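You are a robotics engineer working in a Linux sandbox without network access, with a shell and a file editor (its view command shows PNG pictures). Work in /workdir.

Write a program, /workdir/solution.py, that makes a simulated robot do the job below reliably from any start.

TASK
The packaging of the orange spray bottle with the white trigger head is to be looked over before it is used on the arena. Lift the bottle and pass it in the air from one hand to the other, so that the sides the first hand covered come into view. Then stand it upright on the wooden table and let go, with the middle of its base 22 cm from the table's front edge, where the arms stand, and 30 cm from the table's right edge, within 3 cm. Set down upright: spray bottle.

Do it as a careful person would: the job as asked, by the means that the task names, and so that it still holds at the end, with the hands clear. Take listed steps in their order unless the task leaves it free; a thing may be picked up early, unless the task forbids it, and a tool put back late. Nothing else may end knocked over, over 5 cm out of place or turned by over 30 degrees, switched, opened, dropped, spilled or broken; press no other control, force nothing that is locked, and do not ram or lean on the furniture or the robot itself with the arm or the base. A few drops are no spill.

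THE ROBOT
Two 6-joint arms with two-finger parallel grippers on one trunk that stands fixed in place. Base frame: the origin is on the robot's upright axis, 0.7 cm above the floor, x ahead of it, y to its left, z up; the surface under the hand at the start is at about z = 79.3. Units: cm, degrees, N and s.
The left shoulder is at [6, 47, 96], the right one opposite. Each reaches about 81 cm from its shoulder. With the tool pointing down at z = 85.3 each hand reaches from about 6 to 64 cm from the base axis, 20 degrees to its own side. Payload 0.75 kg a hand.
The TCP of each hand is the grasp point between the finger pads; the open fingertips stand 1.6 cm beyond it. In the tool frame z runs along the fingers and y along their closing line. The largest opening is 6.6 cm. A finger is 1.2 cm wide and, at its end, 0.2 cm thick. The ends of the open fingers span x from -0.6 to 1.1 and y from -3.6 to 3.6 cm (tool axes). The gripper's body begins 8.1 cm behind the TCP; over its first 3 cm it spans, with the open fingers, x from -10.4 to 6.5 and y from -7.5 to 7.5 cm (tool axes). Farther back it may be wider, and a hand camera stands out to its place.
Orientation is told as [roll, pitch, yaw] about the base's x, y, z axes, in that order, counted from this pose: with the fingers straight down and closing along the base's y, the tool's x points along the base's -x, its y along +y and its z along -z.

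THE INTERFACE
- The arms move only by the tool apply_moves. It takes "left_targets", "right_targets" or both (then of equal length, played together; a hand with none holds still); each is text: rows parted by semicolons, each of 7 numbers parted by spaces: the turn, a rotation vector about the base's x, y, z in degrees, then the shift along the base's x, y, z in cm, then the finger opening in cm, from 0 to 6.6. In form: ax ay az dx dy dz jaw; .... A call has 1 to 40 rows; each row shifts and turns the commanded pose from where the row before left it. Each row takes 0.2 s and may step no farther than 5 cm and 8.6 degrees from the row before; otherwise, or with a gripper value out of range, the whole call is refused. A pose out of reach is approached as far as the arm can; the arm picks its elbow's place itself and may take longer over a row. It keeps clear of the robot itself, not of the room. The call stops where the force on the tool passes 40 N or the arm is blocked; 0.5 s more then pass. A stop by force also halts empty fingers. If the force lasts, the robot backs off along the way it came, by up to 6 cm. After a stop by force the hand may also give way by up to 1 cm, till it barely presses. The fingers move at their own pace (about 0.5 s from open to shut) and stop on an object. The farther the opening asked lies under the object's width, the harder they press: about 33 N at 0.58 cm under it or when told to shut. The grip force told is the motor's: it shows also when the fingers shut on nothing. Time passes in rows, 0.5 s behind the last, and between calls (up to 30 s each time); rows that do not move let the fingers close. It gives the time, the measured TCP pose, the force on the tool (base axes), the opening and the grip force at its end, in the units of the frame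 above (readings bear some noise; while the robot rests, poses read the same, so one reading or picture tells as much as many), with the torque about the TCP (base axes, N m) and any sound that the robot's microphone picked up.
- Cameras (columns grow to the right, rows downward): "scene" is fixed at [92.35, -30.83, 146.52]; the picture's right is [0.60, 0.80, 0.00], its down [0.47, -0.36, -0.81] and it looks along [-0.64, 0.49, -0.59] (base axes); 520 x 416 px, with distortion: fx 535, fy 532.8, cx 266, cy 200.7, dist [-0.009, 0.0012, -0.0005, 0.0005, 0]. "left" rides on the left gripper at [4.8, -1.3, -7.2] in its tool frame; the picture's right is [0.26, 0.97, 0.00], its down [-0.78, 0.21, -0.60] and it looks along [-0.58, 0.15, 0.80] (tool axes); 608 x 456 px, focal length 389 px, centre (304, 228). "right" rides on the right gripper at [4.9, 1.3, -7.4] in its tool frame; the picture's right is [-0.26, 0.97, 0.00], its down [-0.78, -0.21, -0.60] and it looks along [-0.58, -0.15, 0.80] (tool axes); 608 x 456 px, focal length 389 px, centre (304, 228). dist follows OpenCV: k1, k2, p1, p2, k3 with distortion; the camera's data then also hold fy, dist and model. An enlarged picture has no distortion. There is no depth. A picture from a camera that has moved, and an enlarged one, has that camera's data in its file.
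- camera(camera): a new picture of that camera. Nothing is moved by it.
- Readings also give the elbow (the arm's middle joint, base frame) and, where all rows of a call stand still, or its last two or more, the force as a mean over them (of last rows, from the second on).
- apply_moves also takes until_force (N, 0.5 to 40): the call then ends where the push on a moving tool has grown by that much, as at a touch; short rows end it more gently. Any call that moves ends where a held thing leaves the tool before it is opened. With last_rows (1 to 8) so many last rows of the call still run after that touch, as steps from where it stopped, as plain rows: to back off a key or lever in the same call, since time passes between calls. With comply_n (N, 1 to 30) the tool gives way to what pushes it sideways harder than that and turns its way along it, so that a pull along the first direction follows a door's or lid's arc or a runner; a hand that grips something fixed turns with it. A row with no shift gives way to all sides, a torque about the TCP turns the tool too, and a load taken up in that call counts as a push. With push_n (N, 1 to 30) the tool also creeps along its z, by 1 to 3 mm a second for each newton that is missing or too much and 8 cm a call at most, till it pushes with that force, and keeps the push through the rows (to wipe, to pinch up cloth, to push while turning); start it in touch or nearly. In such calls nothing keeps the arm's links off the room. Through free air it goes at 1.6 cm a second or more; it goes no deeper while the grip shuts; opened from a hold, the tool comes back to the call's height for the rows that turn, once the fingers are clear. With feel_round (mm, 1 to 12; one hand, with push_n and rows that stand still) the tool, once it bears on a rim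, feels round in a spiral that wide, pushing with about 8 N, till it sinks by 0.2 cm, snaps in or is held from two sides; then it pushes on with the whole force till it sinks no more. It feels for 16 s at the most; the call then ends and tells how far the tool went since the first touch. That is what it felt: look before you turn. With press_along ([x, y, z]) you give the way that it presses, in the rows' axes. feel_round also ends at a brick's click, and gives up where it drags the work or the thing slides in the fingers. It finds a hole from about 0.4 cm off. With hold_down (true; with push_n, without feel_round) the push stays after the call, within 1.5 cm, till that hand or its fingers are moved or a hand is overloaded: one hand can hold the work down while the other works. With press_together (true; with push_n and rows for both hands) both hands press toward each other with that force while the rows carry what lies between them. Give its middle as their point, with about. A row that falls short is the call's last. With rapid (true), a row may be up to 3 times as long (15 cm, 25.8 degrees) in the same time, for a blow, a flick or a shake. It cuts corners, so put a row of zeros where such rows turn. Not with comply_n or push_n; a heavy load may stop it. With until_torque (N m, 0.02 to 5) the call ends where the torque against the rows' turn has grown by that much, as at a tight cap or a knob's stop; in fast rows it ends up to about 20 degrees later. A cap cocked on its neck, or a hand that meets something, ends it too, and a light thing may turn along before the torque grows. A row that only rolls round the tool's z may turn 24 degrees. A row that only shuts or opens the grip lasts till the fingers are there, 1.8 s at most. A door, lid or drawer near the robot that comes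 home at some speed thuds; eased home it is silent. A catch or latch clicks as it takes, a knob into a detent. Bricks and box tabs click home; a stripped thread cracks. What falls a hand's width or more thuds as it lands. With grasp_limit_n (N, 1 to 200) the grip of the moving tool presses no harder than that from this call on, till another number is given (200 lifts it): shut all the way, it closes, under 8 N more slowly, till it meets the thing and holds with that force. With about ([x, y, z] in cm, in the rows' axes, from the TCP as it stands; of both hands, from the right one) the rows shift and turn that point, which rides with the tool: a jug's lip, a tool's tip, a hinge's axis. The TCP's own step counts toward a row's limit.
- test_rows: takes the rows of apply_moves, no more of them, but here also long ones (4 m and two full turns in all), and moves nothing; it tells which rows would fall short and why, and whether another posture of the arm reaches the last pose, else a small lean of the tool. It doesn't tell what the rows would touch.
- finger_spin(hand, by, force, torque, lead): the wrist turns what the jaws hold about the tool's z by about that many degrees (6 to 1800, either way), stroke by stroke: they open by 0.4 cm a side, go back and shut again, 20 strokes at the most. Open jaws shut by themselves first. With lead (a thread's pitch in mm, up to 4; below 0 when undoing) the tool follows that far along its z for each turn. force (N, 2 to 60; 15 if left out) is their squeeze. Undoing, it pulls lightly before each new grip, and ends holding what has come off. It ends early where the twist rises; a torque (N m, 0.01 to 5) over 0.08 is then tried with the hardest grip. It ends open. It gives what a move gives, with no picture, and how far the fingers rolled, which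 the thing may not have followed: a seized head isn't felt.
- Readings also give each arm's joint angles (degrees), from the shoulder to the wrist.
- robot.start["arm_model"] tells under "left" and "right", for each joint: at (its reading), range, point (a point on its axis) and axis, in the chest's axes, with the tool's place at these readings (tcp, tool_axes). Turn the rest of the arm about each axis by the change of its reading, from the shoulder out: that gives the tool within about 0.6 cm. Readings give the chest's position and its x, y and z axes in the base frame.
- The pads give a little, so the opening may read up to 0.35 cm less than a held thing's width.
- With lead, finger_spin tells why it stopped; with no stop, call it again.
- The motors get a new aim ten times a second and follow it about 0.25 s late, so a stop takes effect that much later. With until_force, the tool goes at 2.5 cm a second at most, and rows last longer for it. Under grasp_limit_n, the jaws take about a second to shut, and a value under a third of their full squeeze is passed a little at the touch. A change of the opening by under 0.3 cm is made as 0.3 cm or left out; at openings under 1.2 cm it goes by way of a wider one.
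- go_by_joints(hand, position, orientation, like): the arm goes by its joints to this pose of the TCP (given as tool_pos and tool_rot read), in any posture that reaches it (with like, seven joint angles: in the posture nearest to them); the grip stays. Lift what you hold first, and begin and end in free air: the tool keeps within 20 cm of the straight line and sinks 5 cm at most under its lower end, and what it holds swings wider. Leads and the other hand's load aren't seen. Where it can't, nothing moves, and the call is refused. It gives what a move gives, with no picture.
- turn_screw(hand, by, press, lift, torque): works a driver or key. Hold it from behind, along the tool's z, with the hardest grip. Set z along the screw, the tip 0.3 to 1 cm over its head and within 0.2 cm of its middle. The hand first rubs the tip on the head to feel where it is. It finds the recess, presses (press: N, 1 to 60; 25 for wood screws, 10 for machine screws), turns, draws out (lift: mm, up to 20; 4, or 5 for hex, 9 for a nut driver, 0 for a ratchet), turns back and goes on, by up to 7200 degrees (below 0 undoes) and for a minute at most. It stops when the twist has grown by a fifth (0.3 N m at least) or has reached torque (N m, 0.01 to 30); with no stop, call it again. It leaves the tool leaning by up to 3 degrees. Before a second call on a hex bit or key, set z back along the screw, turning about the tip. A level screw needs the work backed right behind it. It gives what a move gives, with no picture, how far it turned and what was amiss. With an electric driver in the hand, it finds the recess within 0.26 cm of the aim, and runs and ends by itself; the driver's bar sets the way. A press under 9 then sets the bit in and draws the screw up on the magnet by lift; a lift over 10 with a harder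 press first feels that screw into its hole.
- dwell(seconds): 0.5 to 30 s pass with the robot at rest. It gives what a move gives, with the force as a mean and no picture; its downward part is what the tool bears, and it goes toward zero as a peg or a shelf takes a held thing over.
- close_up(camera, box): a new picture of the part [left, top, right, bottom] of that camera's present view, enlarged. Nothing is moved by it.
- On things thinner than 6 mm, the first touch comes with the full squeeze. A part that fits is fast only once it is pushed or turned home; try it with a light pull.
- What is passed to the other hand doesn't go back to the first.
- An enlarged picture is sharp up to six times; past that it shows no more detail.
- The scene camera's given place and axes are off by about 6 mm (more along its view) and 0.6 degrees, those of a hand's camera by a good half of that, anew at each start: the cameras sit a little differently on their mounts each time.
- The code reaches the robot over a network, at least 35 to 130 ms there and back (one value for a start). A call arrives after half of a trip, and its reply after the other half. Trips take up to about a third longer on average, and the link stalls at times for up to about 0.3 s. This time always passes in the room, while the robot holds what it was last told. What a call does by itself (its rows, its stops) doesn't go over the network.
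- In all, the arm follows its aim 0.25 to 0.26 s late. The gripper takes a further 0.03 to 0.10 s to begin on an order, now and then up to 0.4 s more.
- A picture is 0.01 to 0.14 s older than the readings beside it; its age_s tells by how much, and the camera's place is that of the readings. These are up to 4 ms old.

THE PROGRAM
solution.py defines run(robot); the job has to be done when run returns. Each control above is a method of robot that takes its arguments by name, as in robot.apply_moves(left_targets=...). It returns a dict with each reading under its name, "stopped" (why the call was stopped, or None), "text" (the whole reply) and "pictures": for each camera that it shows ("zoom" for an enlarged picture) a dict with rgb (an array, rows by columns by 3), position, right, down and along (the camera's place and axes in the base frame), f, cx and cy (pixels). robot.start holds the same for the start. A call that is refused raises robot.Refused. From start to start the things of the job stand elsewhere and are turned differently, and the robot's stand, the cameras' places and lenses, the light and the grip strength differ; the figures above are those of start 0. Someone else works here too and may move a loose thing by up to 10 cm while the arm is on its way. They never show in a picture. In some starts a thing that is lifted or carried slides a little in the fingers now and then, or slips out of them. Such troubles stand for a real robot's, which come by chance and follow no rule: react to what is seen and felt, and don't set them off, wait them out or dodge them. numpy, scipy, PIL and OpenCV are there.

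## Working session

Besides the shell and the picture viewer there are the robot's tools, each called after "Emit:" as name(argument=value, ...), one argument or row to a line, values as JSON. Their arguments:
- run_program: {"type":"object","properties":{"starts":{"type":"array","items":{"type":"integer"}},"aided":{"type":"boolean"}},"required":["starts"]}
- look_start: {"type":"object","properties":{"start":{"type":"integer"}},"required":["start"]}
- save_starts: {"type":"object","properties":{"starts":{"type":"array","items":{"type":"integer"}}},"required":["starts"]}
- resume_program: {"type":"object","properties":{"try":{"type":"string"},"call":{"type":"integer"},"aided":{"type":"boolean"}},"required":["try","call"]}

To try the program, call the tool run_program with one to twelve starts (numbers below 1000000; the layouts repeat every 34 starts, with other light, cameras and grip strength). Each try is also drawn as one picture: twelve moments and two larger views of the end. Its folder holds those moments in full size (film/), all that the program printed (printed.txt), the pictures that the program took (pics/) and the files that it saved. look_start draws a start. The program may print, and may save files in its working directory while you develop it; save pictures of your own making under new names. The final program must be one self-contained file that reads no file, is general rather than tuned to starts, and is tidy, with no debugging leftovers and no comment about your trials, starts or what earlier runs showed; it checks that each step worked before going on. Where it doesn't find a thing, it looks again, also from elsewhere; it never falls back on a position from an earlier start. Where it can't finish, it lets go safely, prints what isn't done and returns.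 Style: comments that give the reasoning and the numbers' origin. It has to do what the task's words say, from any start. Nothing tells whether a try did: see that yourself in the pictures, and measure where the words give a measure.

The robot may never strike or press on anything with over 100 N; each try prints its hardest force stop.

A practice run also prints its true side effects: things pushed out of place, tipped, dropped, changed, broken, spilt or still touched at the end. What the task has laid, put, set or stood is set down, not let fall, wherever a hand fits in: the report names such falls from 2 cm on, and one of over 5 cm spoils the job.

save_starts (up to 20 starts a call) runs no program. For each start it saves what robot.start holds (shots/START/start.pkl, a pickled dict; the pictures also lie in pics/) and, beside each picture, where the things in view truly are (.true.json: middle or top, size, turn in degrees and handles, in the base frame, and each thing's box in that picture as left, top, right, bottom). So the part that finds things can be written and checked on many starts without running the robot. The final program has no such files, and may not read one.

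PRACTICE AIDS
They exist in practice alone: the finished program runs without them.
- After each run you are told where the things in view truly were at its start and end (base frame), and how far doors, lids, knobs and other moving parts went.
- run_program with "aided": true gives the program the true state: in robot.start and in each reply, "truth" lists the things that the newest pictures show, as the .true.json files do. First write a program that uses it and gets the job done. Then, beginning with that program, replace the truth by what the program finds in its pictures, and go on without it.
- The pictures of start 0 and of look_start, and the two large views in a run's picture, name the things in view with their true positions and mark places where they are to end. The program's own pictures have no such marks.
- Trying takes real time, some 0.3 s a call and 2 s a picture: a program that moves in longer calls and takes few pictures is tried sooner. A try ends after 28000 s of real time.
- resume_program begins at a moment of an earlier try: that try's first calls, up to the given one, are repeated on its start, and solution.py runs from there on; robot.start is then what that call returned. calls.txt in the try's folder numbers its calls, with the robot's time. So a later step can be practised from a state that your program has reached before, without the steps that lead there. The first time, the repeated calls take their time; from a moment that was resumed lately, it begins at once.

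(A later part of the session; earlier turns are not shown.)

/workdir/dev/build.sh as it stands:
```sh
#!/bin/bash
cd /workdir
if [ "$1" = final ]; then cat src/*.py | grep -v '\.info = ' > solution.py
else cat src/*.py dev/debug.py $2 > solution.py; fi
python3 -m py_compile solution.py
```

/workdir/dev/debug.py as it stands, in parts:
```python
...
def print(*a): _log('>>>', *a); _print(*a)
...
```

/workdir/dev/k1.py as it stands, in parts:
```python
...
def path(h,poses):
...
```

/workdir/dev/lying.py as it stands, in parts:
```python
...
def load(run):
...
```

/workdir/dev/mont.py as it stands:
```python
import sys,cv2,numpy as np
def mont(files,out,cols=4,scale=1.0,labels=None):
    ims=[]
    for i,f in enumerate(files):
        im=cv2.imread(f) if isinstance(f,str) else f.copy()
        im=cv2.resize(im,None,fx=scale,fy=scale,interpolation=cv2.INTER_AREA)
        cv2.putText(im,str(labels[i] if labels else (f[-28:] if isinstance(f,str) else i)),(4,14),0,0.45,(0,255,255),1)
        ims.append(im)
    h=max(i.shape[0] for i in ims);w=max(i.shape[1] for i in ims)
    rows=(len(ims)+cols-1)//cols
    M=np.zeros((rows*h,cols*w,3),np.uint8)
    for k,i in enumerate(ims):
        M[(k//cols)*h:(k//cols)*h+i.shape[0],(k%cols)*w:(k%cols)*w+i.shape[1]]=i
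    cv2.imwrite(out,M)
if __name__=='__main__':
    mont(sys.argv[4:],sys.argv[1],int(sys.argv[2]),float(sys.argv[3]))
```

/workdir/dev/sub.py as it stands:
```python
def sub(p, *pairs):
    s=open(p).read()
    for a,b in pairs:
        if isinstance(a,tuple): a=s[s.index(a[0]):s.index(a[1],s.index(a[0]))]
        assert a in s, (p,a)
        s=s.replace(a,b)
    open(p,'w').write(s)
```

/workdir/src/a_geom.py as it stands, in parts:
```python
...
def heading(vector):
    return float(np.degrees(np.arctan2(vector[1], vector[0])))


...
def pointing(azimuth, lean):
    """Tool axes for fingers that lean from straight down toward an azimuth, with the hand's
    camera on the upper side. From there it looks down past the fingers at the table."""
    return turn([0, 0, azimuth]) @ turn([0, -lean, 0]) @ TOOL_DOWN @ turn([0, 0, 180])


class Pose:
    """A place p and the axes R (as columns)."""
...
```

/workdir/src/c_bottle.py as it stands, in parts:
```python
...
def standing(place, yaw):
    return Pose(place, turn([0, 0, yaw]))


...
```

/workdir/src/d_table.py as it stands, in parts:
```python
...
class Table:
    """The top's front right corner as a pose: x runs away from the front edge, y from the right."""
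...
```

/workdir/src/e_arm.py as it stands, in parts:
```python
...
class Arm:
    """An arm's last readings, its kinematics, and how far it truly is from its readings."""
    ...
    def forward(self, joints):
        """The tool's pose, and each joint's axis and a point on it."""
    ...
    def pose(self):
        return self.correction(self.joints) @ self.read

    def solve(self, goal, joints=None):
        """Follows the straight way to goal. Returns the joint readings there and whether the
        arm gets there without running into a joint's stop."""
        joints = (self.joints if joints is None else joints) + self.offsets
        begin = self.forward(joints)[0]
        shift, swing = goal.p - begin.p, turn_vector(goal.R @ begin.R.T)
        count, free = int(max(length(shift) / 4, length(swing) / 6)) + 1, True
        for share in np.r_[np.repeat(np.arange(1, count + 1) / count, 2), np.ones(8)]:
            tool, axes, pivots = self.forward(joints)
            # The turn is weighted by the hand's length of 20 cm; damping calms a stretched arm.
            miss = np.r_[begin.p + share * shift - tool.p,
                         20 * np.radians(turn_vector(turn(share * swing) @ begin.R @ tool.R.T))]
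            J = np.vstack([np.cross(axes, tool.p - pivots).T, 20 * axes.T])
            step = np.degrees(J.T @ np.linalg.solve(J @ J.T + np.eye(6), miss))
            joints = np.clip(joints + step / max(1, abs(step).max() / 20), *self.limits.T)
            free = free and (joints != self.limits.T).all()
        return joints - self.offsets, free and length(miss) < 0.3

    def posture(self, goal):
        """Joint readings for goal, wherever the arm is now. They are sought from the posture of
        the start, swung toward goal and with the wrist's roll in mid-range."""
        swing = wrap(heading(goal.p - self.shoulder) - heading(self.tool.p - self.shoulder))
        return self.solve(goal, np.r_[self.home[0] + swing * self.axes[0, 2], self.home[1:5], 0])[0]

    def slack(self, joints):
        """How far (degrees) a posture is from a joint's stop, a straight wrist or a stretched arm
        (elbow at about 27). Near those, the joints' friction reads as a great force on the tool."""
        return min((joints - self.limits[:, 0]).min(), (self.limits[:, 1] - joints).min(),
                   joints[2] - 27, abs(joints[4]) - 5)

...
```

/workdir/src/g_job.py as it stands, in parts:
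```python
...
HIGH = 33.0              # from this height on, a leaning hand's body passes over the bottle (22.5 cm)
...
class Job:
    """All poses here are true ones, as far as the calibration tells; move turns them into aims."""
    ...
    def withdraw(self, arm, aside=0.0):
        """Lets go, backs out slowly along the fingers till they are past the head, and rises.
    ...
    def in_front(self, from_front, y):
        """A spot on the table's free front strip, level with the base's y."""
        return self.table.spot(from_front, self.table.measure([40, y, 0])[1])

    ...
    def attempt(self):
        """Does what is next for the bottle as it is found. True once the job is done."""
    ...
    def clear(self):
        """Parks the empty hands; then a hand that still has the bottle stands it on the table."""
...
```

```bash
cd /workdir && sed -n '1,400p' runs/033_start82/log.txt | cut -c1-205 | grep -v -E '^#[0-9]+ [0-9]+s [lr] 3 \[ 0\.   0\.  -0\.5\]' | sed -n '16,125p'
```

```text
#22 20s r 5 [-3.5 10.9 -1.2] -> [ 40.4 -23.  103. ] F [13.  0. -5.] w 6.6 0.1 
survey [-1.2 -0.4  0.3  4.7 -1.4 -1.1  0.   0.1 -0.2] [-0.3 -0.3  0.6 -0.4  0.4 -3.  -0.   0.1  0.2] n [143 185 194 146 193 103 201 152 248 251 317 282 337 292] of 1673 edges [0.36, 3.56, 0.32, -0.19]
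GOAL [50.47, -29.99, 79.39] yaw 4.2
  look 24 scene  81 0.61 0.77 mid [45.6  7.6 91. ] foot 79.7 yaw 79 tilt [-0.5  0.7] tcp  | TRUE mid [46.3  7.8 90.4] foot 79.2 yaw 74 tilt 0
#25 36s l 5 [ 8.4 -7.7 -0.5] -> [ 45.6  16.7 113.1] F [-17.   7.  -5.] w 6.6 0.0 
  look 26 left  190 0.93 0.93 mid [46.3  7.3 91.2] foot 79.9 yaw 73 tilt [-0.5 -0. ] tcp [ 9.4  2.5 34.8] | TRUE mid [46.3  7.8 90.4] foot 79.2 yaw 74 tilt 0
#27 38s l 6 [ 0.4 -6.  -8.9] -> [ 46.2  10.7 104.2] F [-17.   8.  -0.] w 6.6 0.0 
  look 28 left  172 0.91 0.94 mid [46.4  7.1 90.7] foot 79.5 yaw 73 tilt [-0.2 -0.1] tcp [ 4.2 -0.1 26.2] | TRUE mid [46.3  7.8 90.4] foot 79.2 yaw 74 tilt 0
#29 40s l 6 [-1.5 -3.8 -5.7] -> [44.8  6.7 98.9] F [ 4. -1.  6.] w 6.6 0.0 
#30 41s l 2 [-0.1  0.1 -0.4] -> [44.6  6.8 98.4] F [ 5. -1.  6.] w 6.6 0.0 
  look 31 left  179 0.98 0.96 mid [46.3  6.8 90.5] foot 79.2 yaw 73 tilt [-1.3 -0.1] tcp [ 0.3 -0.  20.5] | TRUE mid [46.3  7.8 90.4] foot 79.2 yaw 74 tilt 0
#32 43s l 3 [0. 0. 0.] -> [44.7  6.8 98.4] F [ 5. -1.  5.] w 2.43 25.5 
  look 34 scene BAD 66 0.48 0.53 mid [46.2  7.7 91.1] foot 79.9 yaw 83 tilt [ 0.8 -0.7] tcp  | TRUE mid [46.4  7.7 90.5] foot 79.2 yaw 81 tilt 0
  look 35 left  51 1.00 0.97 mid [46.3  6.5 90.4] foot 79.2 yaw 83 tilt [-1.9 -0.2] tcp [ 0.4 -0.1 20.6] | TRUE mid [46.4  7.7 90.5] foot 79.2 yaw 81 tilt 0
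  HELD 35 left tilt 1.9 mid [46.3  6.5 90.4] foot 79.2 yaw 83 tilt [-1.9 -0.2] tcp [ 0.4 -0.1 20.6] | TRUE mid [46.4  7.7 90.5] foot 79.2 yaw 81 tilt 0
#36 46s l 9 [ 0.3 -0.   7.3] -> [ 45.1   6.7 101.8] F [ -1.   0. -16.] w 2.4 24.2 
#37 48s l 5 [-0.2  0.1  3.9] -> [ 45.2   6.6 105.7] F [ -0.  -0. -16.] w 2.4 24.4 
  look 39 scene  96 0.62 0.61 mid [47.9  8.8 99.6] foot 88.3 yaw 83 tilt [-1.7 -0.5] tcp  | TRUE mid [46.7  7.4 97.9] foot 86.5 yaw 83 tilt 2
  look 40 left  46 0.98 0.97 mid [46.6  6.5 98. ] foot 86.8 yaw 83 tilt [-1.7  0.1] tcp [ 0.2 -0.1 20.5] | TRUE mid [46.7  7.4 97.9] foot 86.5 yaw 83 tilt 2
  HELD 40 left tilt 1.7 mid [46.6  6.5 98. ] foot 86.8 yaw 83 tilt [-1.7  0.1] tcp [ 0.2 -0.1 20.5] | TRUE mid [46.7  7.4 97.9] foot 86.5 yaw 83 tilt 2
#41 51s l 6 [-3.4 -6.5  0.1] -> [ 41.4   0.5 108. ] F [-17.  13. -10.] w 2.37 23.8 
#42 52s l 3 [ 0.5 -0.4 -2.2] -> [ 41.8   0.1 106.3] F [-12.  10.  -5.] w 2.37 24.7 
  look 44 scene  79 0.56 0.58 mid [ 44.5   2.5 100.2] foot 89.0 yaw 80 tilt [-0.5 -1. ] tcp  | TRUE mid [43.4  1.  98.6] foot 87.3 yaw 80 tilt 1
  look 45 left  49 0.96 0.97 mid [43.2  0.1 98.6] foot 87.4 yaw 80 tilt [-0.5 -0.7] tcp [ 0.3 -0.1 20.5] | TRUE mid [43.4  1.  98.6] foot 87.3 yaw 80 tilt 1
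  HELD 45 left tilt 0.9 mid [43.2  0.1 98.6] foot 87.4 yaw 80 tilt [-0.5 -0.7] tcp [ 0.3 -0.1 20.5] | TRUE mid [43.4  1.  98.6] foot 87.3 yaw 80 tilt 1
#46 54s r 6 [ 0.6 10.8  4.4] -> [ 40.9 -12.2 106.4] F [-1. -2. -8.] w 6.6 0.1 
  look 47 right  159 0.83 0.93 mid [43.2  0.2 98.5] foot 87.3 yaw 79 tilt [ 0.5 -1.4] tcp [-12.8  -0.1  19.2] | TRUE mid [43.4  1.  98.6] foot 87.3 yaw 80 tilt 1
#48 56s r 5 [ 1.3  6.9 -2.8] -> [ 41.7  -5.5 104.9] F [-11.  -9.   1.] w 6.6 0.1 
#49 57s r 2 [ 0.4  0.3 -1.3] -> [ 42.2  -5.3 103.7] F [-11.  -9.   2.] w 6.6 0.1 
  look 50 right  144 0.78 0.93 mid [43.2  0.3 98.5] foot 87.2 yaw 79 tilt [ 0.3 -1.3] tcp [-5.9 -0.  16.5] | TRUE mid [43.4  1.  98.6] foot 87.3 yaw 80 tilt 1
#51 59s r 6 [ 1.1  6.  -1.6] -> [ 43.4   0.7 102. ] F [-11. -11.   1.] w 6.6 0.1 
  look 52 right  108 0.77 0.97 mid [43.2  0.4 98.5] foot 87.2 yaw 80 tilt [ 0.1 -1.6] tcp [ 0.1 -0.1 14.8] | TRUE mid [43.4  1.  98.6] foot 87.3 yaw 80 tilt 1
#53 61s r 3 [0. 0. 0.] -> [ 43.3   0.7 102. ] F [-11. -11.   2.] w 2.55 25.7 
  look 55 scene  75 0.54 0.56 mid [44.1  2.1 99.9] foot 88.6 yaw 80 tilt [ 0.5 -1.9] tcp  | TRUE mid [43.4  1.  98.6] foot 87.2 yaw 80 tilt 1
  look 56 right  38 0.53 0.98 mid [43.3  0.4 98.6] foot 87.3 yaw 80 tilt [ 0.6 -1.5] tcp [ 0.  -0.  14.6] | TRUE mid [43.4  1.  98.6] foot 87.2 yaw 80 tilt 1
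  HELD 56 right tilt 1.6 mid [43.3  0.4 98.6] foot 87.3 yaw 80 tilt [ 0.6 -1.5] tcp [ 0.  -0.  14.6] | TRUE mid [43.4  1.  98.6] foot 87.2 yaw 80 tilt 1
#57 63s l 3 [0. 0. 0.] -> [ 41.8   0.1 106.6] F [-11.   9.  -4.] w 6.54 0.0 
#58 65s l 7 [1.3 6.7 3.5] -> [ 43.5   6.2 109.2] F [ 17. -11.   0.] w 6.54 0.1 
#59 66s l 4 [1.  4.8 3.5] -> [ 44.6  11.1 112.5] F [ 2. -2. -8.] w 6.54 0.0 
#60 68s l 6 [-10.6  -7.8   1.1] -> [ 33.9   3.  114.4] F [ 14. -11.   2.] w 6.54 0.1 
#61 73s r 21 [  7.5 -30.6  -2.2] -> [ 50.9 -29.5  98.6] F [ 4.  2. -2.] w 2.46 22.8 
  look 62 left  212 0.66 0.82 mid [ 50.  -29.6  95.2] foot 84.0 yaw 65 tilt [-3.7  3.3] tcp [22.3 28.  32.5] | TRUE mid [ 50.6 -29.6  94.8] foot 83.1 yaw 66 tilt 5
  look 63 right  36 0.50 0.98 mid [ 50.2 -30.1  94.9] foot 83.7 yaw 66 tilt [-3.7  3.3] tcp [ 0.3 -0.  15. ] | TRUE mid [ 50.6 -29.6  94.8] foot 83.1 yaw 66 tilt 5
  HELD 63 right tilt 4.9 mid [ 50.2 -30.1  94.9] foot 83.7 yaw 66 tilt [-3.7  3.3] tcp [ 0.3 -0.  15. ] | TRUE mid [ 50.6 -29.6  94.8] foot 83.1 yaw 66 tilt 5
#64 75s r 3 [ 0.  -0.1  0.8] -> [ 51.  -29.5 100.2] F [ 2.  2. -0.] w 2.46 23.6 
#65 76s r 2 [-0.1 -0.1 -0.8] -> [ 50.9 -29.6  99.7] F [3. 1. 1.] w 2.46 22.6 
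  look 66 left  185 0.59 0.75 mid [ 50.3 -29.6  96.2] foot 85.0 yaw 65 tilt [ 0.3 -0.6] tcp [23.9 27.7 30.3] | TRUE mid [ 50.9 -29.4  96. ] foot 84.7 yaw 65 tilt 1
  look 67 right  31 0.42 0.97 mid [ 50.5 -29.9  96. ] foot 84.7 yaw 65 tilt [ 0.2 -0.7] tcp [ 0.3 -0.  15. ] | TRUE mid [ 50.9 -29.4  96. ] foot 84.7 yaw 65 tilt 1
  HELD 67 right tilt 0.8 mid [ 50.5 -29.9  96. ] foot 84.7 yaw 65 tilt [ 0.2 -0.7] tcp [ 0.3 -0.  15. ] | TRUE mid [ 50.9 -29.4  96. ] foot 84.7 yaw 65 tilt 1
#68 77s r 3 [ 0.1 -0.  -2.9] -> [ 50.9 -29.6  96.9] F [2. 0. 1.] w 2.46 23.0 
  look 69 left  178 0.60 0.81 mid [ 50.  -29.5  93.7] foot 82.4 yaw 65 tilt [-4.1  1.8] tcp [22.  27.5 34.8] | TRUE mid [ 50.8 -29.7  93.1] foot 81.5 yaw 65 tilt 4
  look 70 right BAD 25 0.36 0.97 mid [ 50.3 -30.3  93.1] foot 81.9 yaw 65 tilt [-4.   1.9] tcp [ 0.3 -0.1 15.1] | TRUE mid [ 50.8 -29.7  93.1] foot 81.5 yaw 65 tilt 4
  HELD 70 right tilt 4.5 mid [ 50.3 -30.3  93.2] foot 82.0 yaw 65 tilt [-4.  2.] tcp [ 0.3 -0.  15. ] | TRUE mid [ 50.8 -29.7  93.1] foot 81.5 yaw 65 tilt 4
#71 79s r 3 [ 0.  0. -0.] -> [ 51.  -29.7  96.8] F [ 0. -0.  1.] w 2.46 23.5 
  look 72 left  180 0.61 0.77 mid [ 50.2 -29.4  93.6] foot 82.3 yaw 64 tilt [-0.   0.3] tcp [23.4 27.9 32.9] | TRUE mid [ 50.8 -29.5  93.1] foot 81.8 yaw 64 tilt 0
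  look 73 right BAD 22 0.31 0.97 mid [ 50.4 -30.1  92.9] foot 81.7 yaw 65 tilt [-0.1  0.2] tcp [ 0.4 -0.1 15.2] | TRUE mid [ 50.8 -29.5  93.1] foot 81.8 yaw 64 tilt 0
  HELD 73 right tilt 0.3 mid [ 50.5 -30.1  93.1] foot 81.9 yaw 65 tilt [-0.   0.3] tcp [ 0.3 -0.  15. ] | TRUE mid [ 50.8 -29.5  93.1] foot 81.8 yaw 64 tilt 0
  look 82 left  156 0.58 0.82 mid [ 50.1 -29.3  91.1] foot 79.8 yaw 65 tilt [-0.8 -0.1] tcp [23.3 27.3 36. ] | TRUE mid [ 50.6 -29.5  90.4] foot 79.2 yaw 64 tilt 0
  look 83 right BAD 17 0.24 0.94 mid [ 50.3 -30.1  90.2] foot 79.0 yaw 65 tilt [-0.7  0.2] tcp [ 0.3 -0.  15.2] | TRUE mid [ 50.6 -29.5  90.4] foot 79.2 yaw 64 tilt 0
  HELD 83 right tilt 0.7 mid [ 50.3 -30.1  90.5] foot 79.2 yaw 65 tilt [-0.6  0.2] tcp [ 0.3 -0.  15. ] | TRUE mid [ 50.6 -29.5  90.4] foot 79.2 yaw 64 tilt 0
#84 90s r 2 [0.  0.  1.2] -> [ 50.9 -29.6  94.2] F [-2.  1. -0.] w 2.46 23.8 
#85 92s r 3 [0. 0. 0.] -> [ 50.8 -29.6  94. ] F [-2.  1. -0.] w 6.57 0.0 
#86 94s r 6 [-3.1 -6.3  1.5] -> [ 48.  -36.   94.9] F [ 12.  -1. -10.] w 6.57 0.0 
#87 96s r 8 [-2.1 -4.6 19.6] -> [ 46.2 -40.6 114.4] F [ 0.  2. -9.] w 6.57 0.1 
  look 88 right  179 0.89 0.94 mid [ 50.2 -30.2  90.7] foot 79.5 yaw 64 tilt [-0.1  0.2] tcp [-11.3  -0.6  34.8] | TRUE mid [ 50.6 -29.4  90.4] foot 79.2 yaw 64 tilt 0
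>>> The bottle stands 21.7 cm from the front edge and 29.8 cm from the right edge.
#89 98s r 9 [-7.8  4.7  0.2] -> [ 38.3 -36.  115. ] F [ 0.  1. -8.] w 6.57 0.0 
#90 102s l 13 [ 3.2 33.  -1.4] -> [ 36.5  36.6 114.2] F [-12.  -5.  -8.] w 6.54 0.1 
>>> Done: the bottle was passed from hand to hand and stands at its place.
```

```bash
cd /workdir && awk '{printf "%s:%s:%s ", $1, $2, substr($4,1,1)} END {print ""}' runs/032_start82/calls.txt | cut -c200-3200; ls runs/032_start82/pics/*.png | xargs -n1 basename | sed 's/.png//' | tr '\n' ' '
```

```text
.0:a 23:20.1:c 24:31.3:c 25:38.9:a 26:39.1:c 27:40.9:a 28:41.0:c 29:42.9:a 30:43.9:a 31:43.9:c 32:45.0:a 33:46.6:a 34:46.7:c 35:46.8:c 36:47.1:c 37:50.2:a 38:52.0:a 39:53.6:a 40:55.2:a 41:56.6:a 42:58.6:a 43:60.0:a 44:62.5:a 45:62.5:c 46:70.2:a 47:70.3:c 48:72.2:a 49:72.3:c 50:74.2:a 51:74.3:c 52:75.3:a 53:76.9:a 54:77.0:c 55:77.1:c 56:77.4:c 57:80.3:a 58:81.3:a 59:82.9:a 60:84.9:a 61:86.3:a 62:88.7:a 63:88.8:c 64:93.6:c 65:107.7:a 66:109.6:a 67:109.7:c 68:110.8:a 69:112.8:a 70:114.0:a 71:119.4:a 72:119.5:c 73:124.3:c 74:132.0:c 75:139.7:a 76:139.7:c 77:153.4:a 78:155.6:a 79:155.7:c 80:158.2:a 81:159.2:a 82:159.2:c 83:160.9:a 84:161.0:c 85:162.1:a 86:163.4:a 87:163.5:c 88:163.8:c 89:164.1:c 90:165.8:a 91:167.4:a 92:169.8:a 93:172.2:a 94:175.1:a 95:177.1:a 96:179.1:a 97:181.0:a 98:183.0:a 99:185.0:a 100:185.1:c 101:185.4:c 102:187.1:a 103:188.3:a 104:188.4:c 105:188.7:c 106:190.0:a 107:190.9:a 108:191.0:c 109:191.3:c 110:192.6:a 111:193.8:a 112:193.9:c 113:194.1:c 114:195.4:a 115:196.6:a 116:197.8:a 117:199.0:a 118:200.2:a 119:201.3:a 120:202.5:a 121:203.7:a 122:204.9:a 123:205.0:c 124:205.3:c 125:206.3:a 126:207.7:a 127:209.7:a 128:211.9:a 129:212.9:a 130:215.6:g 131:216.6:a 132:216.6:c 133:225.6:g 134:226.6:a 135:226.7:c 136:228.6:a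 137:228.6:c 138:230.5:a 139:231.5:a 140:232.5:a 141:232.6:c 142:234.2:a 143:234.3:c 144:234.6:c 145:237.1:a 146:238.5:a 147:238.6:c 148:238.8:c 149:240.9:a 150:242.3:a 151:243.4:a 152:244.4:a 153:245.4:a 154:246.4:a 155:247.4:a 156:250.2:a 157:251.4:a 158:251.5:c 159:251.8:c 160:253.1:a 161:254.1:a 162:254.2:c 163:254.4:c 164:255.7:a 165:256.9:a 166:258.1:a 167:259.3:a 168:260.5:a 169:261.7:a 170:262.8:a 171:264.0:a 172:264.1:c 173:264.4:c 174:265.5:a 175:266.9:a 176:268.8:a 177:270.4:a 178:273.9:g 179:274.8:a 180:274.9:c 181:283.5:g 182:284.5:a 183:284.6:c 184:286.4:a 185:286.5:c 186:288.4:a 187:289.4:a 188:289.5:c 189:291.1:a 190:291.2:c 191:291.5:c 192:294.2:a 193:295.2:a 194:296.6:a 195:298.6:a 196:300.1:a 197:303.4:g 198:304.4:a 199:304.4:c 200:309.3:g 201:310.3:a 202:310.4:c 203:312.2:a 204:313.2:a 205:313.3:c 206:315.1:a 207:315.2:c 208:316.3:a 209:317.7:a 210:317.8:c 211:318.1:c 212:320.7:a 213:321.7:a 214:323.1:a 215:325.1:a 216:326.4:a 217:330.0:g 218:331.0:a 219:331.1:c 220:339.8:g 221:340.8:a 222:340.9:c 223:342.7:a 224:343.9:a 225:344.0:c 226:345.8:a 227:345.9:c 228:347.6:a 229:347.7:c 230:348.0:c 231:350.4:a 232:352.0:a 233:352.1:c 234:352.4:c 235:352.7:c 236:354.1:a 237:355.4:a 238:356.6:a 239:356.7:c 240:356.9:c 241:358.2:a 242:358.3:c 243:358.6:c 244:359.8:a 245:361.0:a 246:362.2:a 247:363.4:a 248:364.6:a 249:365.8:a 250:366.9:a 251:368.1:a 252:369.3:a 253:369.4:c 254:369.7:c 255:370.8:a 256:372.2:a 257:374.3:a 258:375.9:a 259:379.2:g 260:380.2:a 261:380.3:c 262:389.0:g 263:390.0:a 264:390.1:c 265:391.9:a 266:392.9:a 267:393.0:c 268:394.9:a 269:395.8:a 270:395.9:c 271:397.0:a 272:398.6:a 273:398.6:c 274:398.9:c 275:401.9:a 276:402.9:a 277:404.5:a 278:406.5:a 279:407.9:a 280:411.2:g 281:412.2:a 
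000_left 000_right 000_scene 004_left 005_right 007_left 008_right 010_left 011_right 014_left 015_right 017_left 018_right 020_left 021_right 024_right 026_right 027_scene 030_left 032_left 035_left 039_right 040_scene 041_left 052_scene 055_left 057_left 059_left 063_right 064_scene 065_left 074_scene 075_left 079_left 085_scene 086_left 087_right 091_left 095_left 098_left 100_left 104_right 105_scene 106_left 119_right 120_left 123_right 124_left 127_right 128_left 131_right 132_left 143_right 144_left 153_scene 156_left 159_left 163_left 165_right 166_left 169_right 170_left 181_right 182_left 186_right 187_left 196_right 197_left 205_scene 208_left 210_left 213_left 216_right 217_left 225_scene 228_left 231_left 233_left 236_right 237_left 246_scene 249_left 252_left 254_left 256_right 257_left 261_right 262_scene 263_left 267_right 268_left 270_right 271_left 281_right 282_left 290_scene 293_left 296_left 299_left 302_right 303_left 
```

View /workdir/runs/032_start82/film.png

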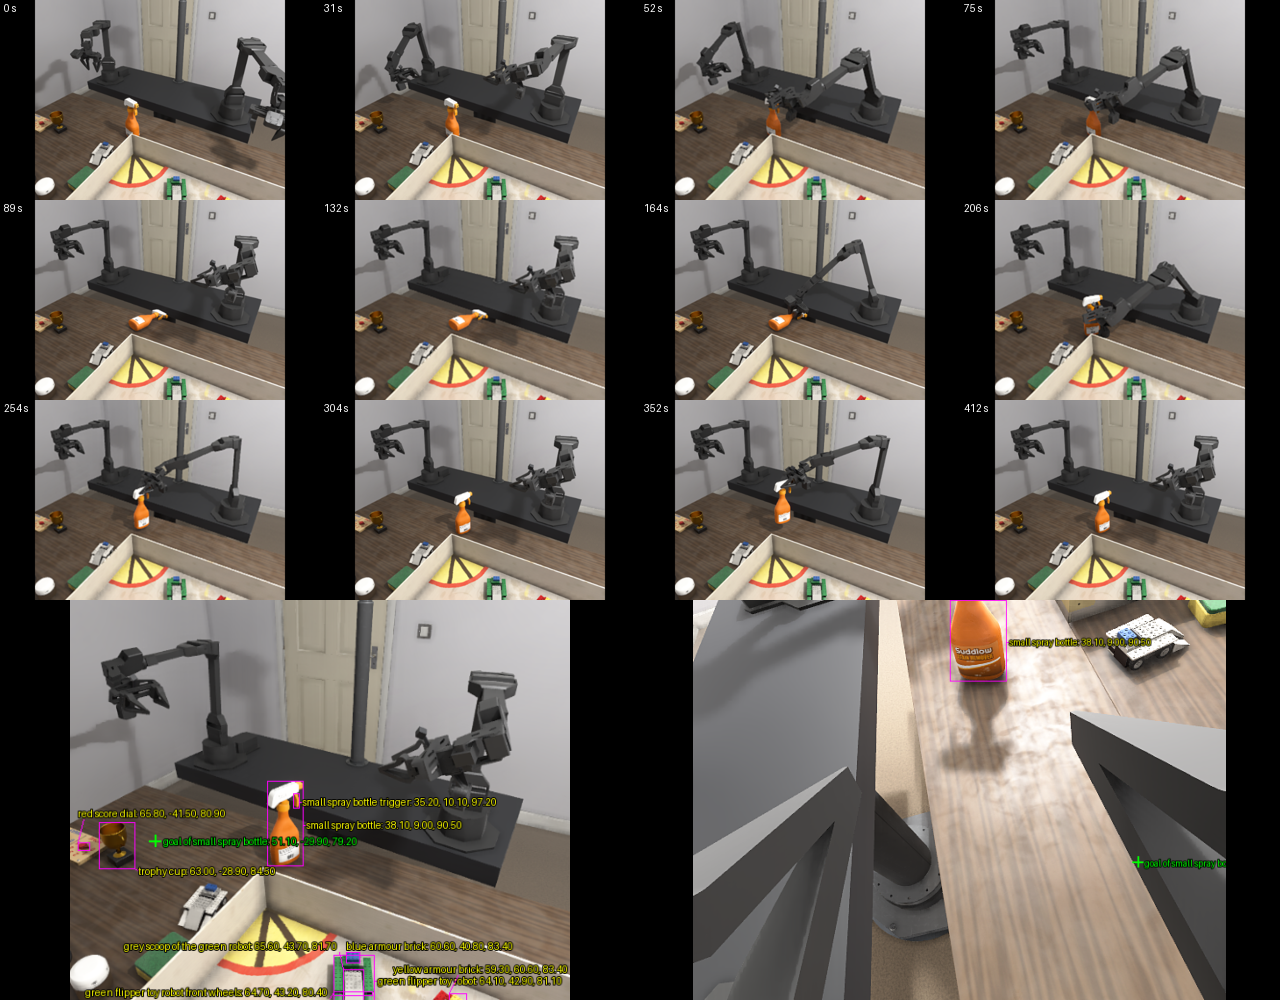

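```bash
cd /workdir && P=runs/032_start82/pics; python3 dev/mont.py /tmp/m.jpg 4 0.6 $P/041_left.png $P/065_left.png $P/166_left.png $P/170_left.png $P/217_left.png $P/237_left.png $P/257_left.png $P/303_left.png; cat $P/041_left.json | head -c 600; cat > solution.py <<'E'
import numpy as np
def run(robot):
    def show(o, tag):
        c = robot.camera(camera="left")
        b = [t for t in c['truth'] if t['name']=='small spray bottle']
        print(tag, o['time_s'], o['left_tool_pos'], o['left_gripper_width'], o['left_finger_force'], b and (b[0]['centre'], b[0].get('tilt'), b[0].get('yaw')), o['stopped'])
    o = robot.dwell(seconds=0.5); show(o, 'dwell')
    for k in range(8):
        o = robot.apply_moves(left_targets="0 0 0 0 0 0.7 1.9; 0 0 0 0 0 0.8 1.9"); show(o, k)
E
```

```text
{"position": [47.05, 12.3, 104.73], "right": [-0.9582, 0.1224, 0.2587], "down": [-0.0617, 0.7945, -0.6042], "along": [-0.2794, -0.5948, -0.7537], "f": 388.7, "cx": 304.0, "cy": 228.0, "age_s": 0.044}
```

View /tmp/m.jpg

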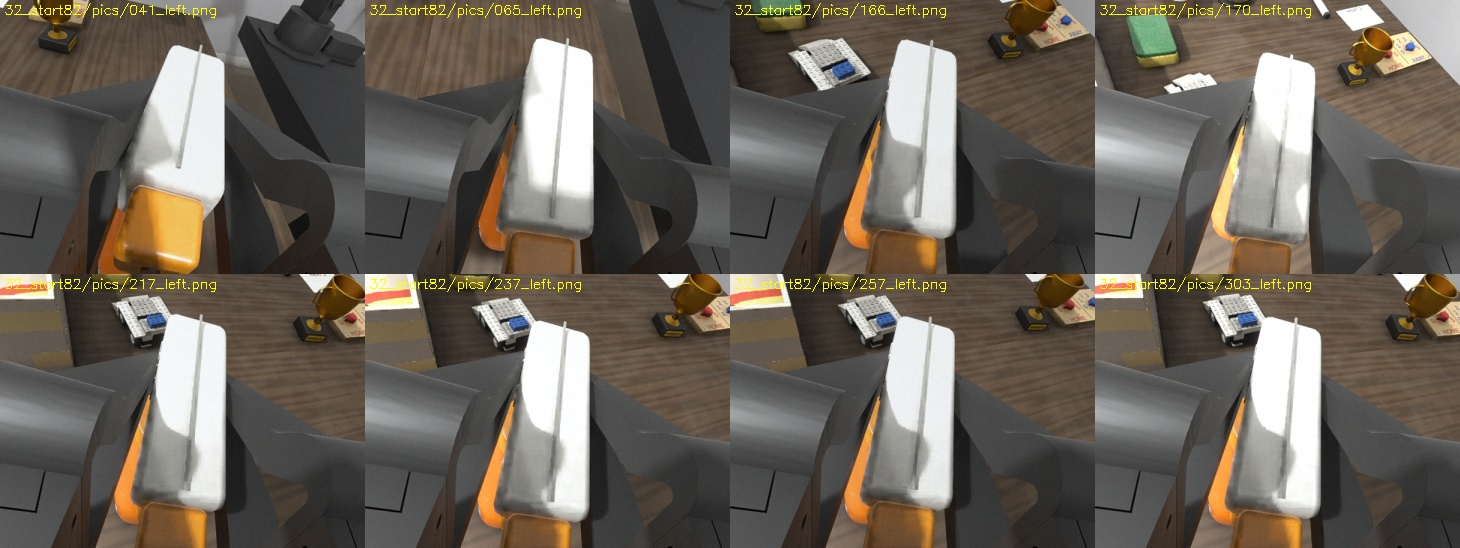

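Emit:
resume_program(
  try="032_start82",
  call=36,
  aided=true,
)

```text
start 82: the program ran to its end; ended at 58 s after 18 calls; force stops 0; side effects: none; picture: runs/034_start82/film.png
truly, at the start (base frame, cm): small spray bottle middle [46.5, 8.6, 90.4], turned -106.0 degrees; table front strip top [39.4, 14.3, 79.2], turned -85.0 degrees; yellow armour brick middle [59.3, 60.6, 83.4], turned -15.0 degrees; grey flywheel middle [63.6, 59.4, 83.6], turned to 0.0 degrees (shut 0.0, open 360.0); red spinner toy robot middle [62.7, 59.7, 81.3], turned -15.0 degrees; thin black rod middle [62.2, 72.6, 79.4], turned -85.0 degrees; trophy cup middle [63.0, -28.9, 84.5], turned -95.0 degrees; blue armour brick middle [60.6, 40.8, 83.4], turned 30.0 degrees; green flipper toy robot middle [64.1, 42.9, 81.1], turned 30.0 degrees; grey scoop of the green robot middle [65.6, 43.7, 81.7], turned to -0.0 degrees (shut 0.0, open 70.0); green flipper toy robot front wheels middle [64.7, 43.2, 80.4], turned to -0.0 degrees (shut 0.0, open 360.0); red score dial middle [65.8, -41.5, 80.9], turned to 0.0 degrees (shut 0.0, open 200.0); small spray bottle trigger middle [47.4, 11.5, 97.2], turned to -0.0 degrees (shut 0.0, open 20.0)
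truly, at the end (base frame, cm): small spray bottle middle [44.7, 8.1, 90.5], turned -97.0 degrees; table front strip top [39.4, 14.3, 79.2], turned -85.0 degrees; small spray bottle trigger middle [45.1, 11.2, 97.2], turned to -0.0 degrees (shut 0.0, open 20.0); blue armour brick middle [60.9, 3.5, 83.4], turned 15.0 degrees; trophy cup middle [63.0, -28.9, 84.5], turned -95.0 degrees; white flipper toy robot rear wheels middle [61.3, 3.6, 80.4], turned to -0.0 degrees (shut 0.0, open 360.0); white flipper toy robot middle [64.9, 4.5, 81.1], turned 15.0 degrees; grey scoop of the white robot middle [66.5, 4.9, 81.7], turned to -0.0 degrees (shut 0.0, open 70.0); white flipper toy robot front wheels middle [65.6, 4.7, 80.4], turned to -0.0 degrees (shut 0.0, open 360.0); red score dial middle [65.8, -41.5, 80.9], turned to 0.0 degrees (shut 0.0, open 200.0); sponge middle [78.5, 8.5, 80.8]; blue armour brick middle [60.6, 40.8, 83.4], turned 30.0 degrees; blue score dial middle [66.6, -50.6, 80.9], turned to 0.0 degrees (shut 0.0, open 200.0)
truly, parts that move: grey flywheel turns from 0 (shut) to 360 (open) degrees: 0 at the start, 0 to 0 on the way, 0 at the end; grey scoop of the green robot turns from 0 (shut) to 70 (open) degrees: -0 at the start, -0 to -0 on the way, -0 at the end; green flipper toy robot front wheels turns from 0 (shut) to 360 (open) degrees: -0 at the start, -0 to -0 on the way, -0 at the end; red score dial turns from 0 (shut) to 200 (open) degrees: 0 at the start, 0 to 0 on the way, 0 at the end; small spray bottle trigger turns from 0 (shut) to 20 (open) degrees: -0 at the start, -0 to -0 on the way, -0 at the end; blue score dial turns from 0 (shut) to 200 (open) degrees: 0 at the start, 0 to 0 on the way, 0 at the end; white flipper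 toy robot rear wheels turns from 0 (shut) to 360 (open) degrees: -0 at the start, -0 to -0 on the way, -0 at the end; grey scoop of the white robot turns from 0 (shut) to 70 (open) degrees: -0 at the start, -0 to -0 on the way, -0 at the end
dwell 48.2 [44.6, 6.72, 98.17] 2.46 24.8 ([46.5, 8.5, 90.4], 0, -102.0) None
0 49.3 [44.59, 6.72, 98.15] 2.46 24.4 ([46.5, 8.5, 90.4], 0, -101.0) None
1 50.4 [44.5, 6.81, 98.2] 2.43 22.9 ([46.1, 8.5, 90.5], 2, -98.0) None
2 52.0 [44.47, 6.73, 100.15] 2.37 21.0 ([45.4, 8.2, 90.5], 3, -97.0) None
3 53.1 [44.51, 6.71, 100.44] 2.37 21.4 ([45.3, 8.2, 90.9], 4, -97.0) None
4 54.2 [44.73, 6.6, 101.92] 2.37 22.1 ([45.5, 8.1, 92.4], 4, -97.0) None
5 55.9 [44.83, 6.53, 104.73] 1.92 0.0 ([44.8, 8.1, 90.5], 0, -97.0) stopped in row 2 (left hand): the held thing left the tool; the commanded pose is now the measured one
6 57.0 [44.99, 6.47, 105.12] 1.92 0.0 ([44.7, 8.1, 90.5], 0, -97.0) None
7 58.1 [45.16, 6.34, 105.99] 1.92 0.1 ([44.7, 8.1, 90.5], 0, -97.0) None
```

```bash
cd /workdir && for d in runs/0*_start*/; do n=$(grep -c -i 'lost' $d/printed.txt 2>/dev/null); echo "$(basename $d) $n"; done | awk '{split($1,a,"_start"); r[a[2]]=r[a[2]] " " a[1] ":" $2} END {for (k in r) print k, r[k]}' | sort -n; sed -i 's/ 1\.9/ 0/g' solution.py; sed -i 's/    o = robot.dwell(seconds=0.5); show(o, .dwell.)/    o = robot.apply_moves(left_targets="0 0 0 0 0 0 0; 0 0 0 0 0 0 0"); show(o, "shut")/' solution.py
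```

```text
0  005:0 007:0 011:0 013:0 015:0 016:0 017:0 018:0 028:0
1  007:0 014:0 017:1 021:0 026:0 027:0 028:0
2  004:0 006:0 014:0 021:0 026:2 031:0
3  003: 007:0 010:0 022:1
4  007:0 014:0 015:0 018:0 022:2 023:2 031:1
5  014:0 016:0
6  007:0 014:0 015:0 016:0 017:0 018:2 028:1
7  014:0 016:0 017:0 028:0 029:0 030:0 031:0
8  007:0 021:0
9  021:0
10  007:0 011:0 013:0 014:0 016:0
11  021:0
12  007:0 022:0
13  007:0 011:0 013:0 014:0
14  022:0
15  007:0 008:0 009:0 011:0 012:0 013:0 017:1 018:1 019:0 020:0 021:0
16  022:0 023:0 026:0 027:0
17  004:0 022:0 023:0 028:0
18  022:0
19  022:0
20  022:0
21  004:0 022:2
22  007:0 013:0 016:0
32  007:0
57  024:0
58  024:0 026:0 027:0
59  024:0
61  024:2
62  024:1 025:0 026:0 027:0
63  024:0
64  024:0
65  024:0
66  024:1 026:0 027:0
67  024:0
71  032:0
73  032:0
76  032:0
77  032:0
78  032:0
79  032:0
80  032:0
81  032:1
82  032:5 033:0 034:0
83  032:1
86  032:0
87  032:0
```

Emit:
resume_program(
  try="032_start82",
  call=36,
  aided=true,
)

```text
start 82: the program ran to its end; ended at 57 s after 18 calls; force stops 0; side effects: spray is still touched; picture: runs/035_start82/film.png
truly, at the start (base frame, cm): small spray bottle middle [46.5, 8.6, 90.4], turned -106.0 degrees; table front strip top [39.4, 14.3, 79.2], turned -85.0 degrees; yellow armour brick middle [59.3, 60.6, 83.4], turned -15.0 degrees; grey flywheel middle [63.6, 59.4, 83.6], turned to 0.0 degrees (shut 0.0, open 360.0); red spinner toy robot middle [62.7, 59.7, 81.3], turned -15.0 degrees; thin black rod middle [62.2, 72.6, 79.4], turned -85.0 degrees; trophy cup middle [63.0, -28.9, 84.5], turned -95.0 degrees; blue armour brick middle [60.6, 40.8, 83.4], turned 30.0 degrees; green flipper toy robot middle [64.1, 42.9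, 81.1], turned 30.0 degrees; grey scoop of the green robot middle [65.6, 43.7, 81.7], turned to -0.0 degrees (shut 0.0, open 70.0); green flipper toy robot front wheels middle [64.7, 43.2, 80.4], turned to -0.0 degrees (shut 0.0, open 360.0); red score dial middle [65.8, -41.5, 80.9], turned to 0.0 degrees (shut 0.0, open 200.0); small spray bottle trigger middle [47.4, 11.5, 97.2], turned to -0.0 degrees (shut 0.0, open 20.0)
truly, at the end (base frame, cm): small spray bottle middle [45.6, 7.9, 97.0], turned -97.0 degrees; table front strip top [39.4, 14.3, 79.2], turned -85.0 degrees; small spray bottle trigger middle [46.5, 10.9, 103.8], turned to -0.0 degrees (shut 0.0, open 20.0); blue armour brick middle [60.9, 3.5, 83.4], turned 15.0 degrees; trophy cup middle [63.0, -28.9, 84.5], turned -95.0 degrees; white flipper toy robot rear wheels middle [61.3, 3.6, 80.4], turned to -0.0 degrees (shut 0.0, open 360.0); white flipper toy robot middle [64.9, 4.5, 81.1], turned 15.0 degrees; grey scoop of the white robot middle [66.5, 4.9, 81.7], turned to -0.0 degrees (shut 0.0, open 70.0); white flipper toy robot front wheels middle [65.6, 4.7, 80.4], turned to -0.0 degrees (shut 0.0, open 360.0); red score dial middle [65.8, -41.5, 80.9], turned to 0.0 degrees (shut 0.0, open 200.0); sponge middle [78.5, 8.5, 80.8]; blue armour brick middle [60.6, 40.8, 83.4], turned 30.0 degrees; blue score dial middle [66.6, -50.6, 80.9], turned to 0.0 degrees (shut 0.0, open 200.0)
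truly, parts that move: grey flywheel turns from 0 (shut) to 360 (open) degrees: 0 at the start, 0 to 0 on the way, 0 at the end; grey scoop of the green robot turns from 0 (shut) to 70 (open) degrees: -0 at the start, -0 to -0 on the way, -0 at the end; green flipper toy robot front wheels turns from 0 (shut) to 360 (open) degrees: -0 at the start, -0 to -0 on the way, -0 at the end; red score dial turns from 0 (shut) to 200 (open) degrees: 0 at the start, 0 to 0 on the way, 0 at the end; small spray bottle trigger turns from 0 (shut) to 20 (open) degrees: -0 at the start, -0 to -0 on the way, -0 at the end; white flipper toy robot rear wheels turns from 0 (shut) to 360 (open) degrees: -0 at the start, -0 to -0 on the way, -0 at the end; grey scoop of the white robot turns from 0 (shut) to 70 (open) degrees: -0 at the start, -0 to -0 on the way, -0 at the end; white flipper toy robot front wheels turns from 0 (shut) to 360 (open) degrees: -0 at the start, -0 to -0 on the way, -0 at the end
shut 48.1 [44.58, 6.71, 98.16] 2.46 25.2 ([46.5, 8.5, 90.4], 0, -102.0) None
0 49.2 [44.57, 6.71, 98.14] 2.46 24.0 ([46.5, 8.5, 90.5], 0, -101.0) None
1 50.3 [44.44, 6.83, 98.18] 2.4 23.5 ([46.0, 8.5, 90.5], 2, -98.0) None
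2 51.4 [44.49, 6.78, 100.15] 2.49 0.7 ([45.4, 8.1, 90.5], 3, -96.0) None
3 52.5 [44.71, 6.68, 100.56] 2.37 26.1 ([45.5, 8.2, 91.0], 4, -96.0) None
4 53.6 [44.85, 6.63, 101.88] 2.37 25.8 ([45.5, 8.1, 92.4], 4, -97.0) None
5 54.7 [44.97, 6.53, 103.39] 2.37 25.8 ([45.6, 8.0, 93.9], 4, -97.0) None
6 55.7 [44.98, 6.54, 104.84] 2.37 26.2 ([45.5, 8.0, 95.4], 4, -97.0) None
7 56.8 [45.11, 6.44, 106.36] 2.37 25.5 ([45.6, 7.9, 97.0], 5, -97.0) None
```

```bash
cd /workdir && dev/build.sh final && cat > /tmp/t.py <<'E'
import sys, pickle; sys.path.insert(0,'.')
from solution import *
np.set_printoptions(suppress=True, precision=0, linewidth=200)
st = pickle.load(open('runs/033_start82/log.pkl','rb'))['start']
a=Arm('left',st); print(a.limits.T, a.shoulder)
for pl in ((38,9),(40,24),(40,36)):
  for lean in (85,78,65,50,35,25,0):
    out=[]
    for az in (40,10,-20,-50,-70,-92,-120):
        g=Pose([*pl,107],pointing(az,lean)); j=a.posture(g); j2,ok=a.solve(g,j)
        out.append('%s%4d,%4d,%4d'%(' ' if ok else 'X',*j2[3:]))
    print(pl,lean,' |'.join(out))
E
python3 /tmp/t.py
```

```text
[[-175. -104.    2. -175. -105. -175.]
 [ 175.   70.  178.  175.  126.  175.]] [ 6. 47. 91.]
(38, 9) 85   -80, 110, -75 |  -88,  81, -64 | -112,  52, -50 |X 175,  30,   0 |  127,  42,  41 |  100,  64,  57 |   84,  91,  67
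(38, 9) 78   -74, 108, -76 |  -81,  79, -69 | -101,  46, -61 |X 175,  18,   0 |  113,  34,  54 |   91,  60,  65 |   77,  89,  71
(38, 9) 65   -63, 107, -79 |  -67,  75, -80 |  -74,  41, -87 |X   4,   3, 175 |   76,  28,  91 |   71,  56,  83 |   65,  86,  79
(38, 9) 50   -49, 106, -82 |  -50,  76, -93 |  -44,  46,-116 |X   0,  27, 175 |   36,  37, 130 |   48,  58, 104 |   50,  86,  88
(38, 9) 35   -35, 106, -85 |  -33,  81,-105 |  -24,  60,-134 |X   0,  50, 175 |   17,  55, 148 |   29,  68, 121 |   34,  89,  97
(38, 9) 25   -25, 106, -87 |  -23,  86,-111 |  -14,  72,-142 |X   0,  66, 175 |   10,  68, 154 |   19,  77, 128 |   24,  92, 102
(38, 9) 0     0, 106, -90 |    0, 106,-120 |    0, 106,-150 |X   0, 106, 175 |    0, 106, 159 |    0, 106, 137 |    0, 106, 109
(40, 24) 85   -79,  98, -60 |  -96,  72, -54 | -135,  39, -34 |  131,  41,  36 |  103,  63,  51 |   87,  84,  57 |   75, 108,  61
(40, 24) 78   -74,  95, -63 |  -88,  67, -61 | -121,  30, -48 |  118,  33,  50 |   94,  58,  60 |   81,  81,  62 |   70, 105,  63
(40, 24) 65   -63,  91, -70 |  -72,  62, -77 |  -76,  22, -94 |   76,  25,  92 |   74,  52,  80 |   68,  76,  73 |   60, 101,  67
(40, 24) 50   -49,  88, -78 |  -51,  61, -97 |  -31,  33,-138 |   34,  34, 133 |   49,  53, 104 |   51,  74,  87 |   47,  97,  73
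(40, 24) 35   -35,  87, -87 |  -31,  67,-114 |  -14,  51,-154 |   15,  51, 151 |   28,  62, 123 |   34,  76, 100 |   34,  95,  79
(40, 24) 25   -24,  88, -93 |  -20,  73,-123 |   -8,  63,-160 |    9,  63, 157 |   18,  70, 132 |   23,  80, 108 |   24,  94,  83
(40, 24) 0     0,  94,-105 |    0,  94,-135 |    0,  94,-165 |    0,  94, 164 |    0,  94, 144 |    0,  94, 122 |    0,  94,  94
(40, 36) 85   -84,  88, -54 | -107,  59, -50 |  170,  28,   8 |  103,  64,  51 |   88,  83,  54 |   76, 101,  55 |   66, 121,  56
(40, 36) 78   -79,  84, -60 |  -97,  53, -61 |  163,  15,  15 |   94,  58,  61 |   82,  79,  60 |   71,  97,  59 |   62, 118,  57
(40, 36) 65   -67,  79, -70 |  -74,  47, -84 |   27,   8, 150 |   73,  52,  81 |   68,  74,  72 |   61,  93,  66 |   53, 114,  58
(40, 36) 50   -51,  76, -84 |  -46,  49,-111 |    5,  29, 172 |   48,  53, 106 |   51,  71,  88 |   49,  89,  74 |   42, 108,  61
(40, 36) 35   -34,  76, -97 |  -25,  58,-131 |X   2,  49, 175 |   27,  60, 125 |   34,  73, 103 |   35,  87,  84 |   31, 103,  64
(40, 36) 25   -23,  79,-106 |  -15,  67,-140 |X   1,  62, 175 |   17,  68, 135 |   23,  76, 112 |   25,  86,  91 |   22,  99,  67
(40, 36) 0     0,  91,-122 |    0,  91,-152 |X   0,  91, 175 |    0,  91, 147 |    0,  91, 127 |    0,  91, 105 |    0,  91,  77
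```

```bash
cd /workdir && cat > dev/plan.py <<'E'
# Kinematic dry run of the planner: does it get from any standing pose to the hand-over?
import sys, pickle; sys.path.insert(0,'.')
from multiprocessing import Pool
import solution as S
from solution import *
S.print=lambda *a:None
class R: Refused=KeyError
class Dry(Job):
    def go(s,arm,j): arm.joints=j; arm.read=arm.forward(j)[0]
    def move(s,goals,step=3):
        for arm,g in goals.items():
            s.go(arm,arm.solve(g)[0])
            if arm.held is not None: s.b=arm.pose@arm.held
        return 0
    def travel(s,arm,place,R): s.go(arm,arm.posture(Pose([*place[:2],s.table.z+HIGH],R)))
    def set_jaw(s,arm,o): arm.jaw=o; arm.width=2.4
    def look(s,arm,g): return s.b
    def find(s): return s.b
    def look_in_hand(s,arm): s.b=arm.pose@arm.held; return s.b
    def close_in(s,arm,b,grip):
        s.tr.append('%s%d/%d'%(arm.side[0],heading(grip.pose.R[:,2]+.01*grip.pose.R[:,0]),round(np.degrees(np.arcsin(grip.pose.R[2,0]))))); return Job.close_in(s,arm,b,grip)
    def touch_down(s,arm):
        s.b=standing([*s.b.p[:2],s.table.z],heading(s.b.R[:,0])); s.tr.append('>%d@%d'%(heading(s.b.R[:,0]),s.b.p[1])); s.withdraw(arm); return s.b
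def one(c):
    run,ff,y,yaw=c; d=pickle.load(open('runs/%s/log.pkl'%run,'rb')); r=R(); r.start=d['start']
    j=Dry(r); j.table=Table(Pose(*d['table'])); j.b=standing(j.in_front(ff,y),yaw); j.tr=[]
    for k in range(4):
        try:
            j.clear()
            if j.attempt(): return c,k,j.tr
        except Trouble as t: j.tr.append(str(t))
    return c,9,j.tr
if __name__=='__main__':
    yaws=range(-170,180,30)
    for run in sys.argv[1:]:
        for ff,y in ((6,-8),(6,10),(14,-6),(14,9),(24,6),(14,24),(24,28),(8,38)):
            with Pool(8) as p: o=p.map(one,[(run,ff,y,yaw) for yaw in yaws])
            print(run,ff,y,''.join(str(k) for _,k,_ in o),*['\n     %d %s'%(c[3],' '.join(t)[:110]) for c,k,t in o if k==9][:2],flush=True)
E
nproc; cat > /tmp/e.py <<'E'
import sys; sys.path.insert(0,'dev')
from sub import sub
sub('src/e_arm.py',
("        arm gets there without running into a joint's stop.","        arm gets there with some slack all the way."),
("free = free and (joints != self.limits.T).all()","free = free and self.slack(joints) > 0"))
E
python3 /tmp/e.py; dev/build.sh final; export OMP_NUM_THREADS=1; time python3 dev/plan.py 033_start82
```

```text
2
033_start82 6 -8 123311100022
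033_start82 6 10 111111100001
033_start82 14 -6 223311110002
033_start82 14 9 223111100001
033_start82 24 6 239331110002 
     -110 the bottle is out of reach the bottle is out of reach the bottle is out of reach the bottle is out of reach
033_start82 14 24 111111100001
033_start82 24 28 111111110000
033_start82 8 38 111011100000
real	1m13.958s
user	2m16.865s
sys	0m1.714s
```

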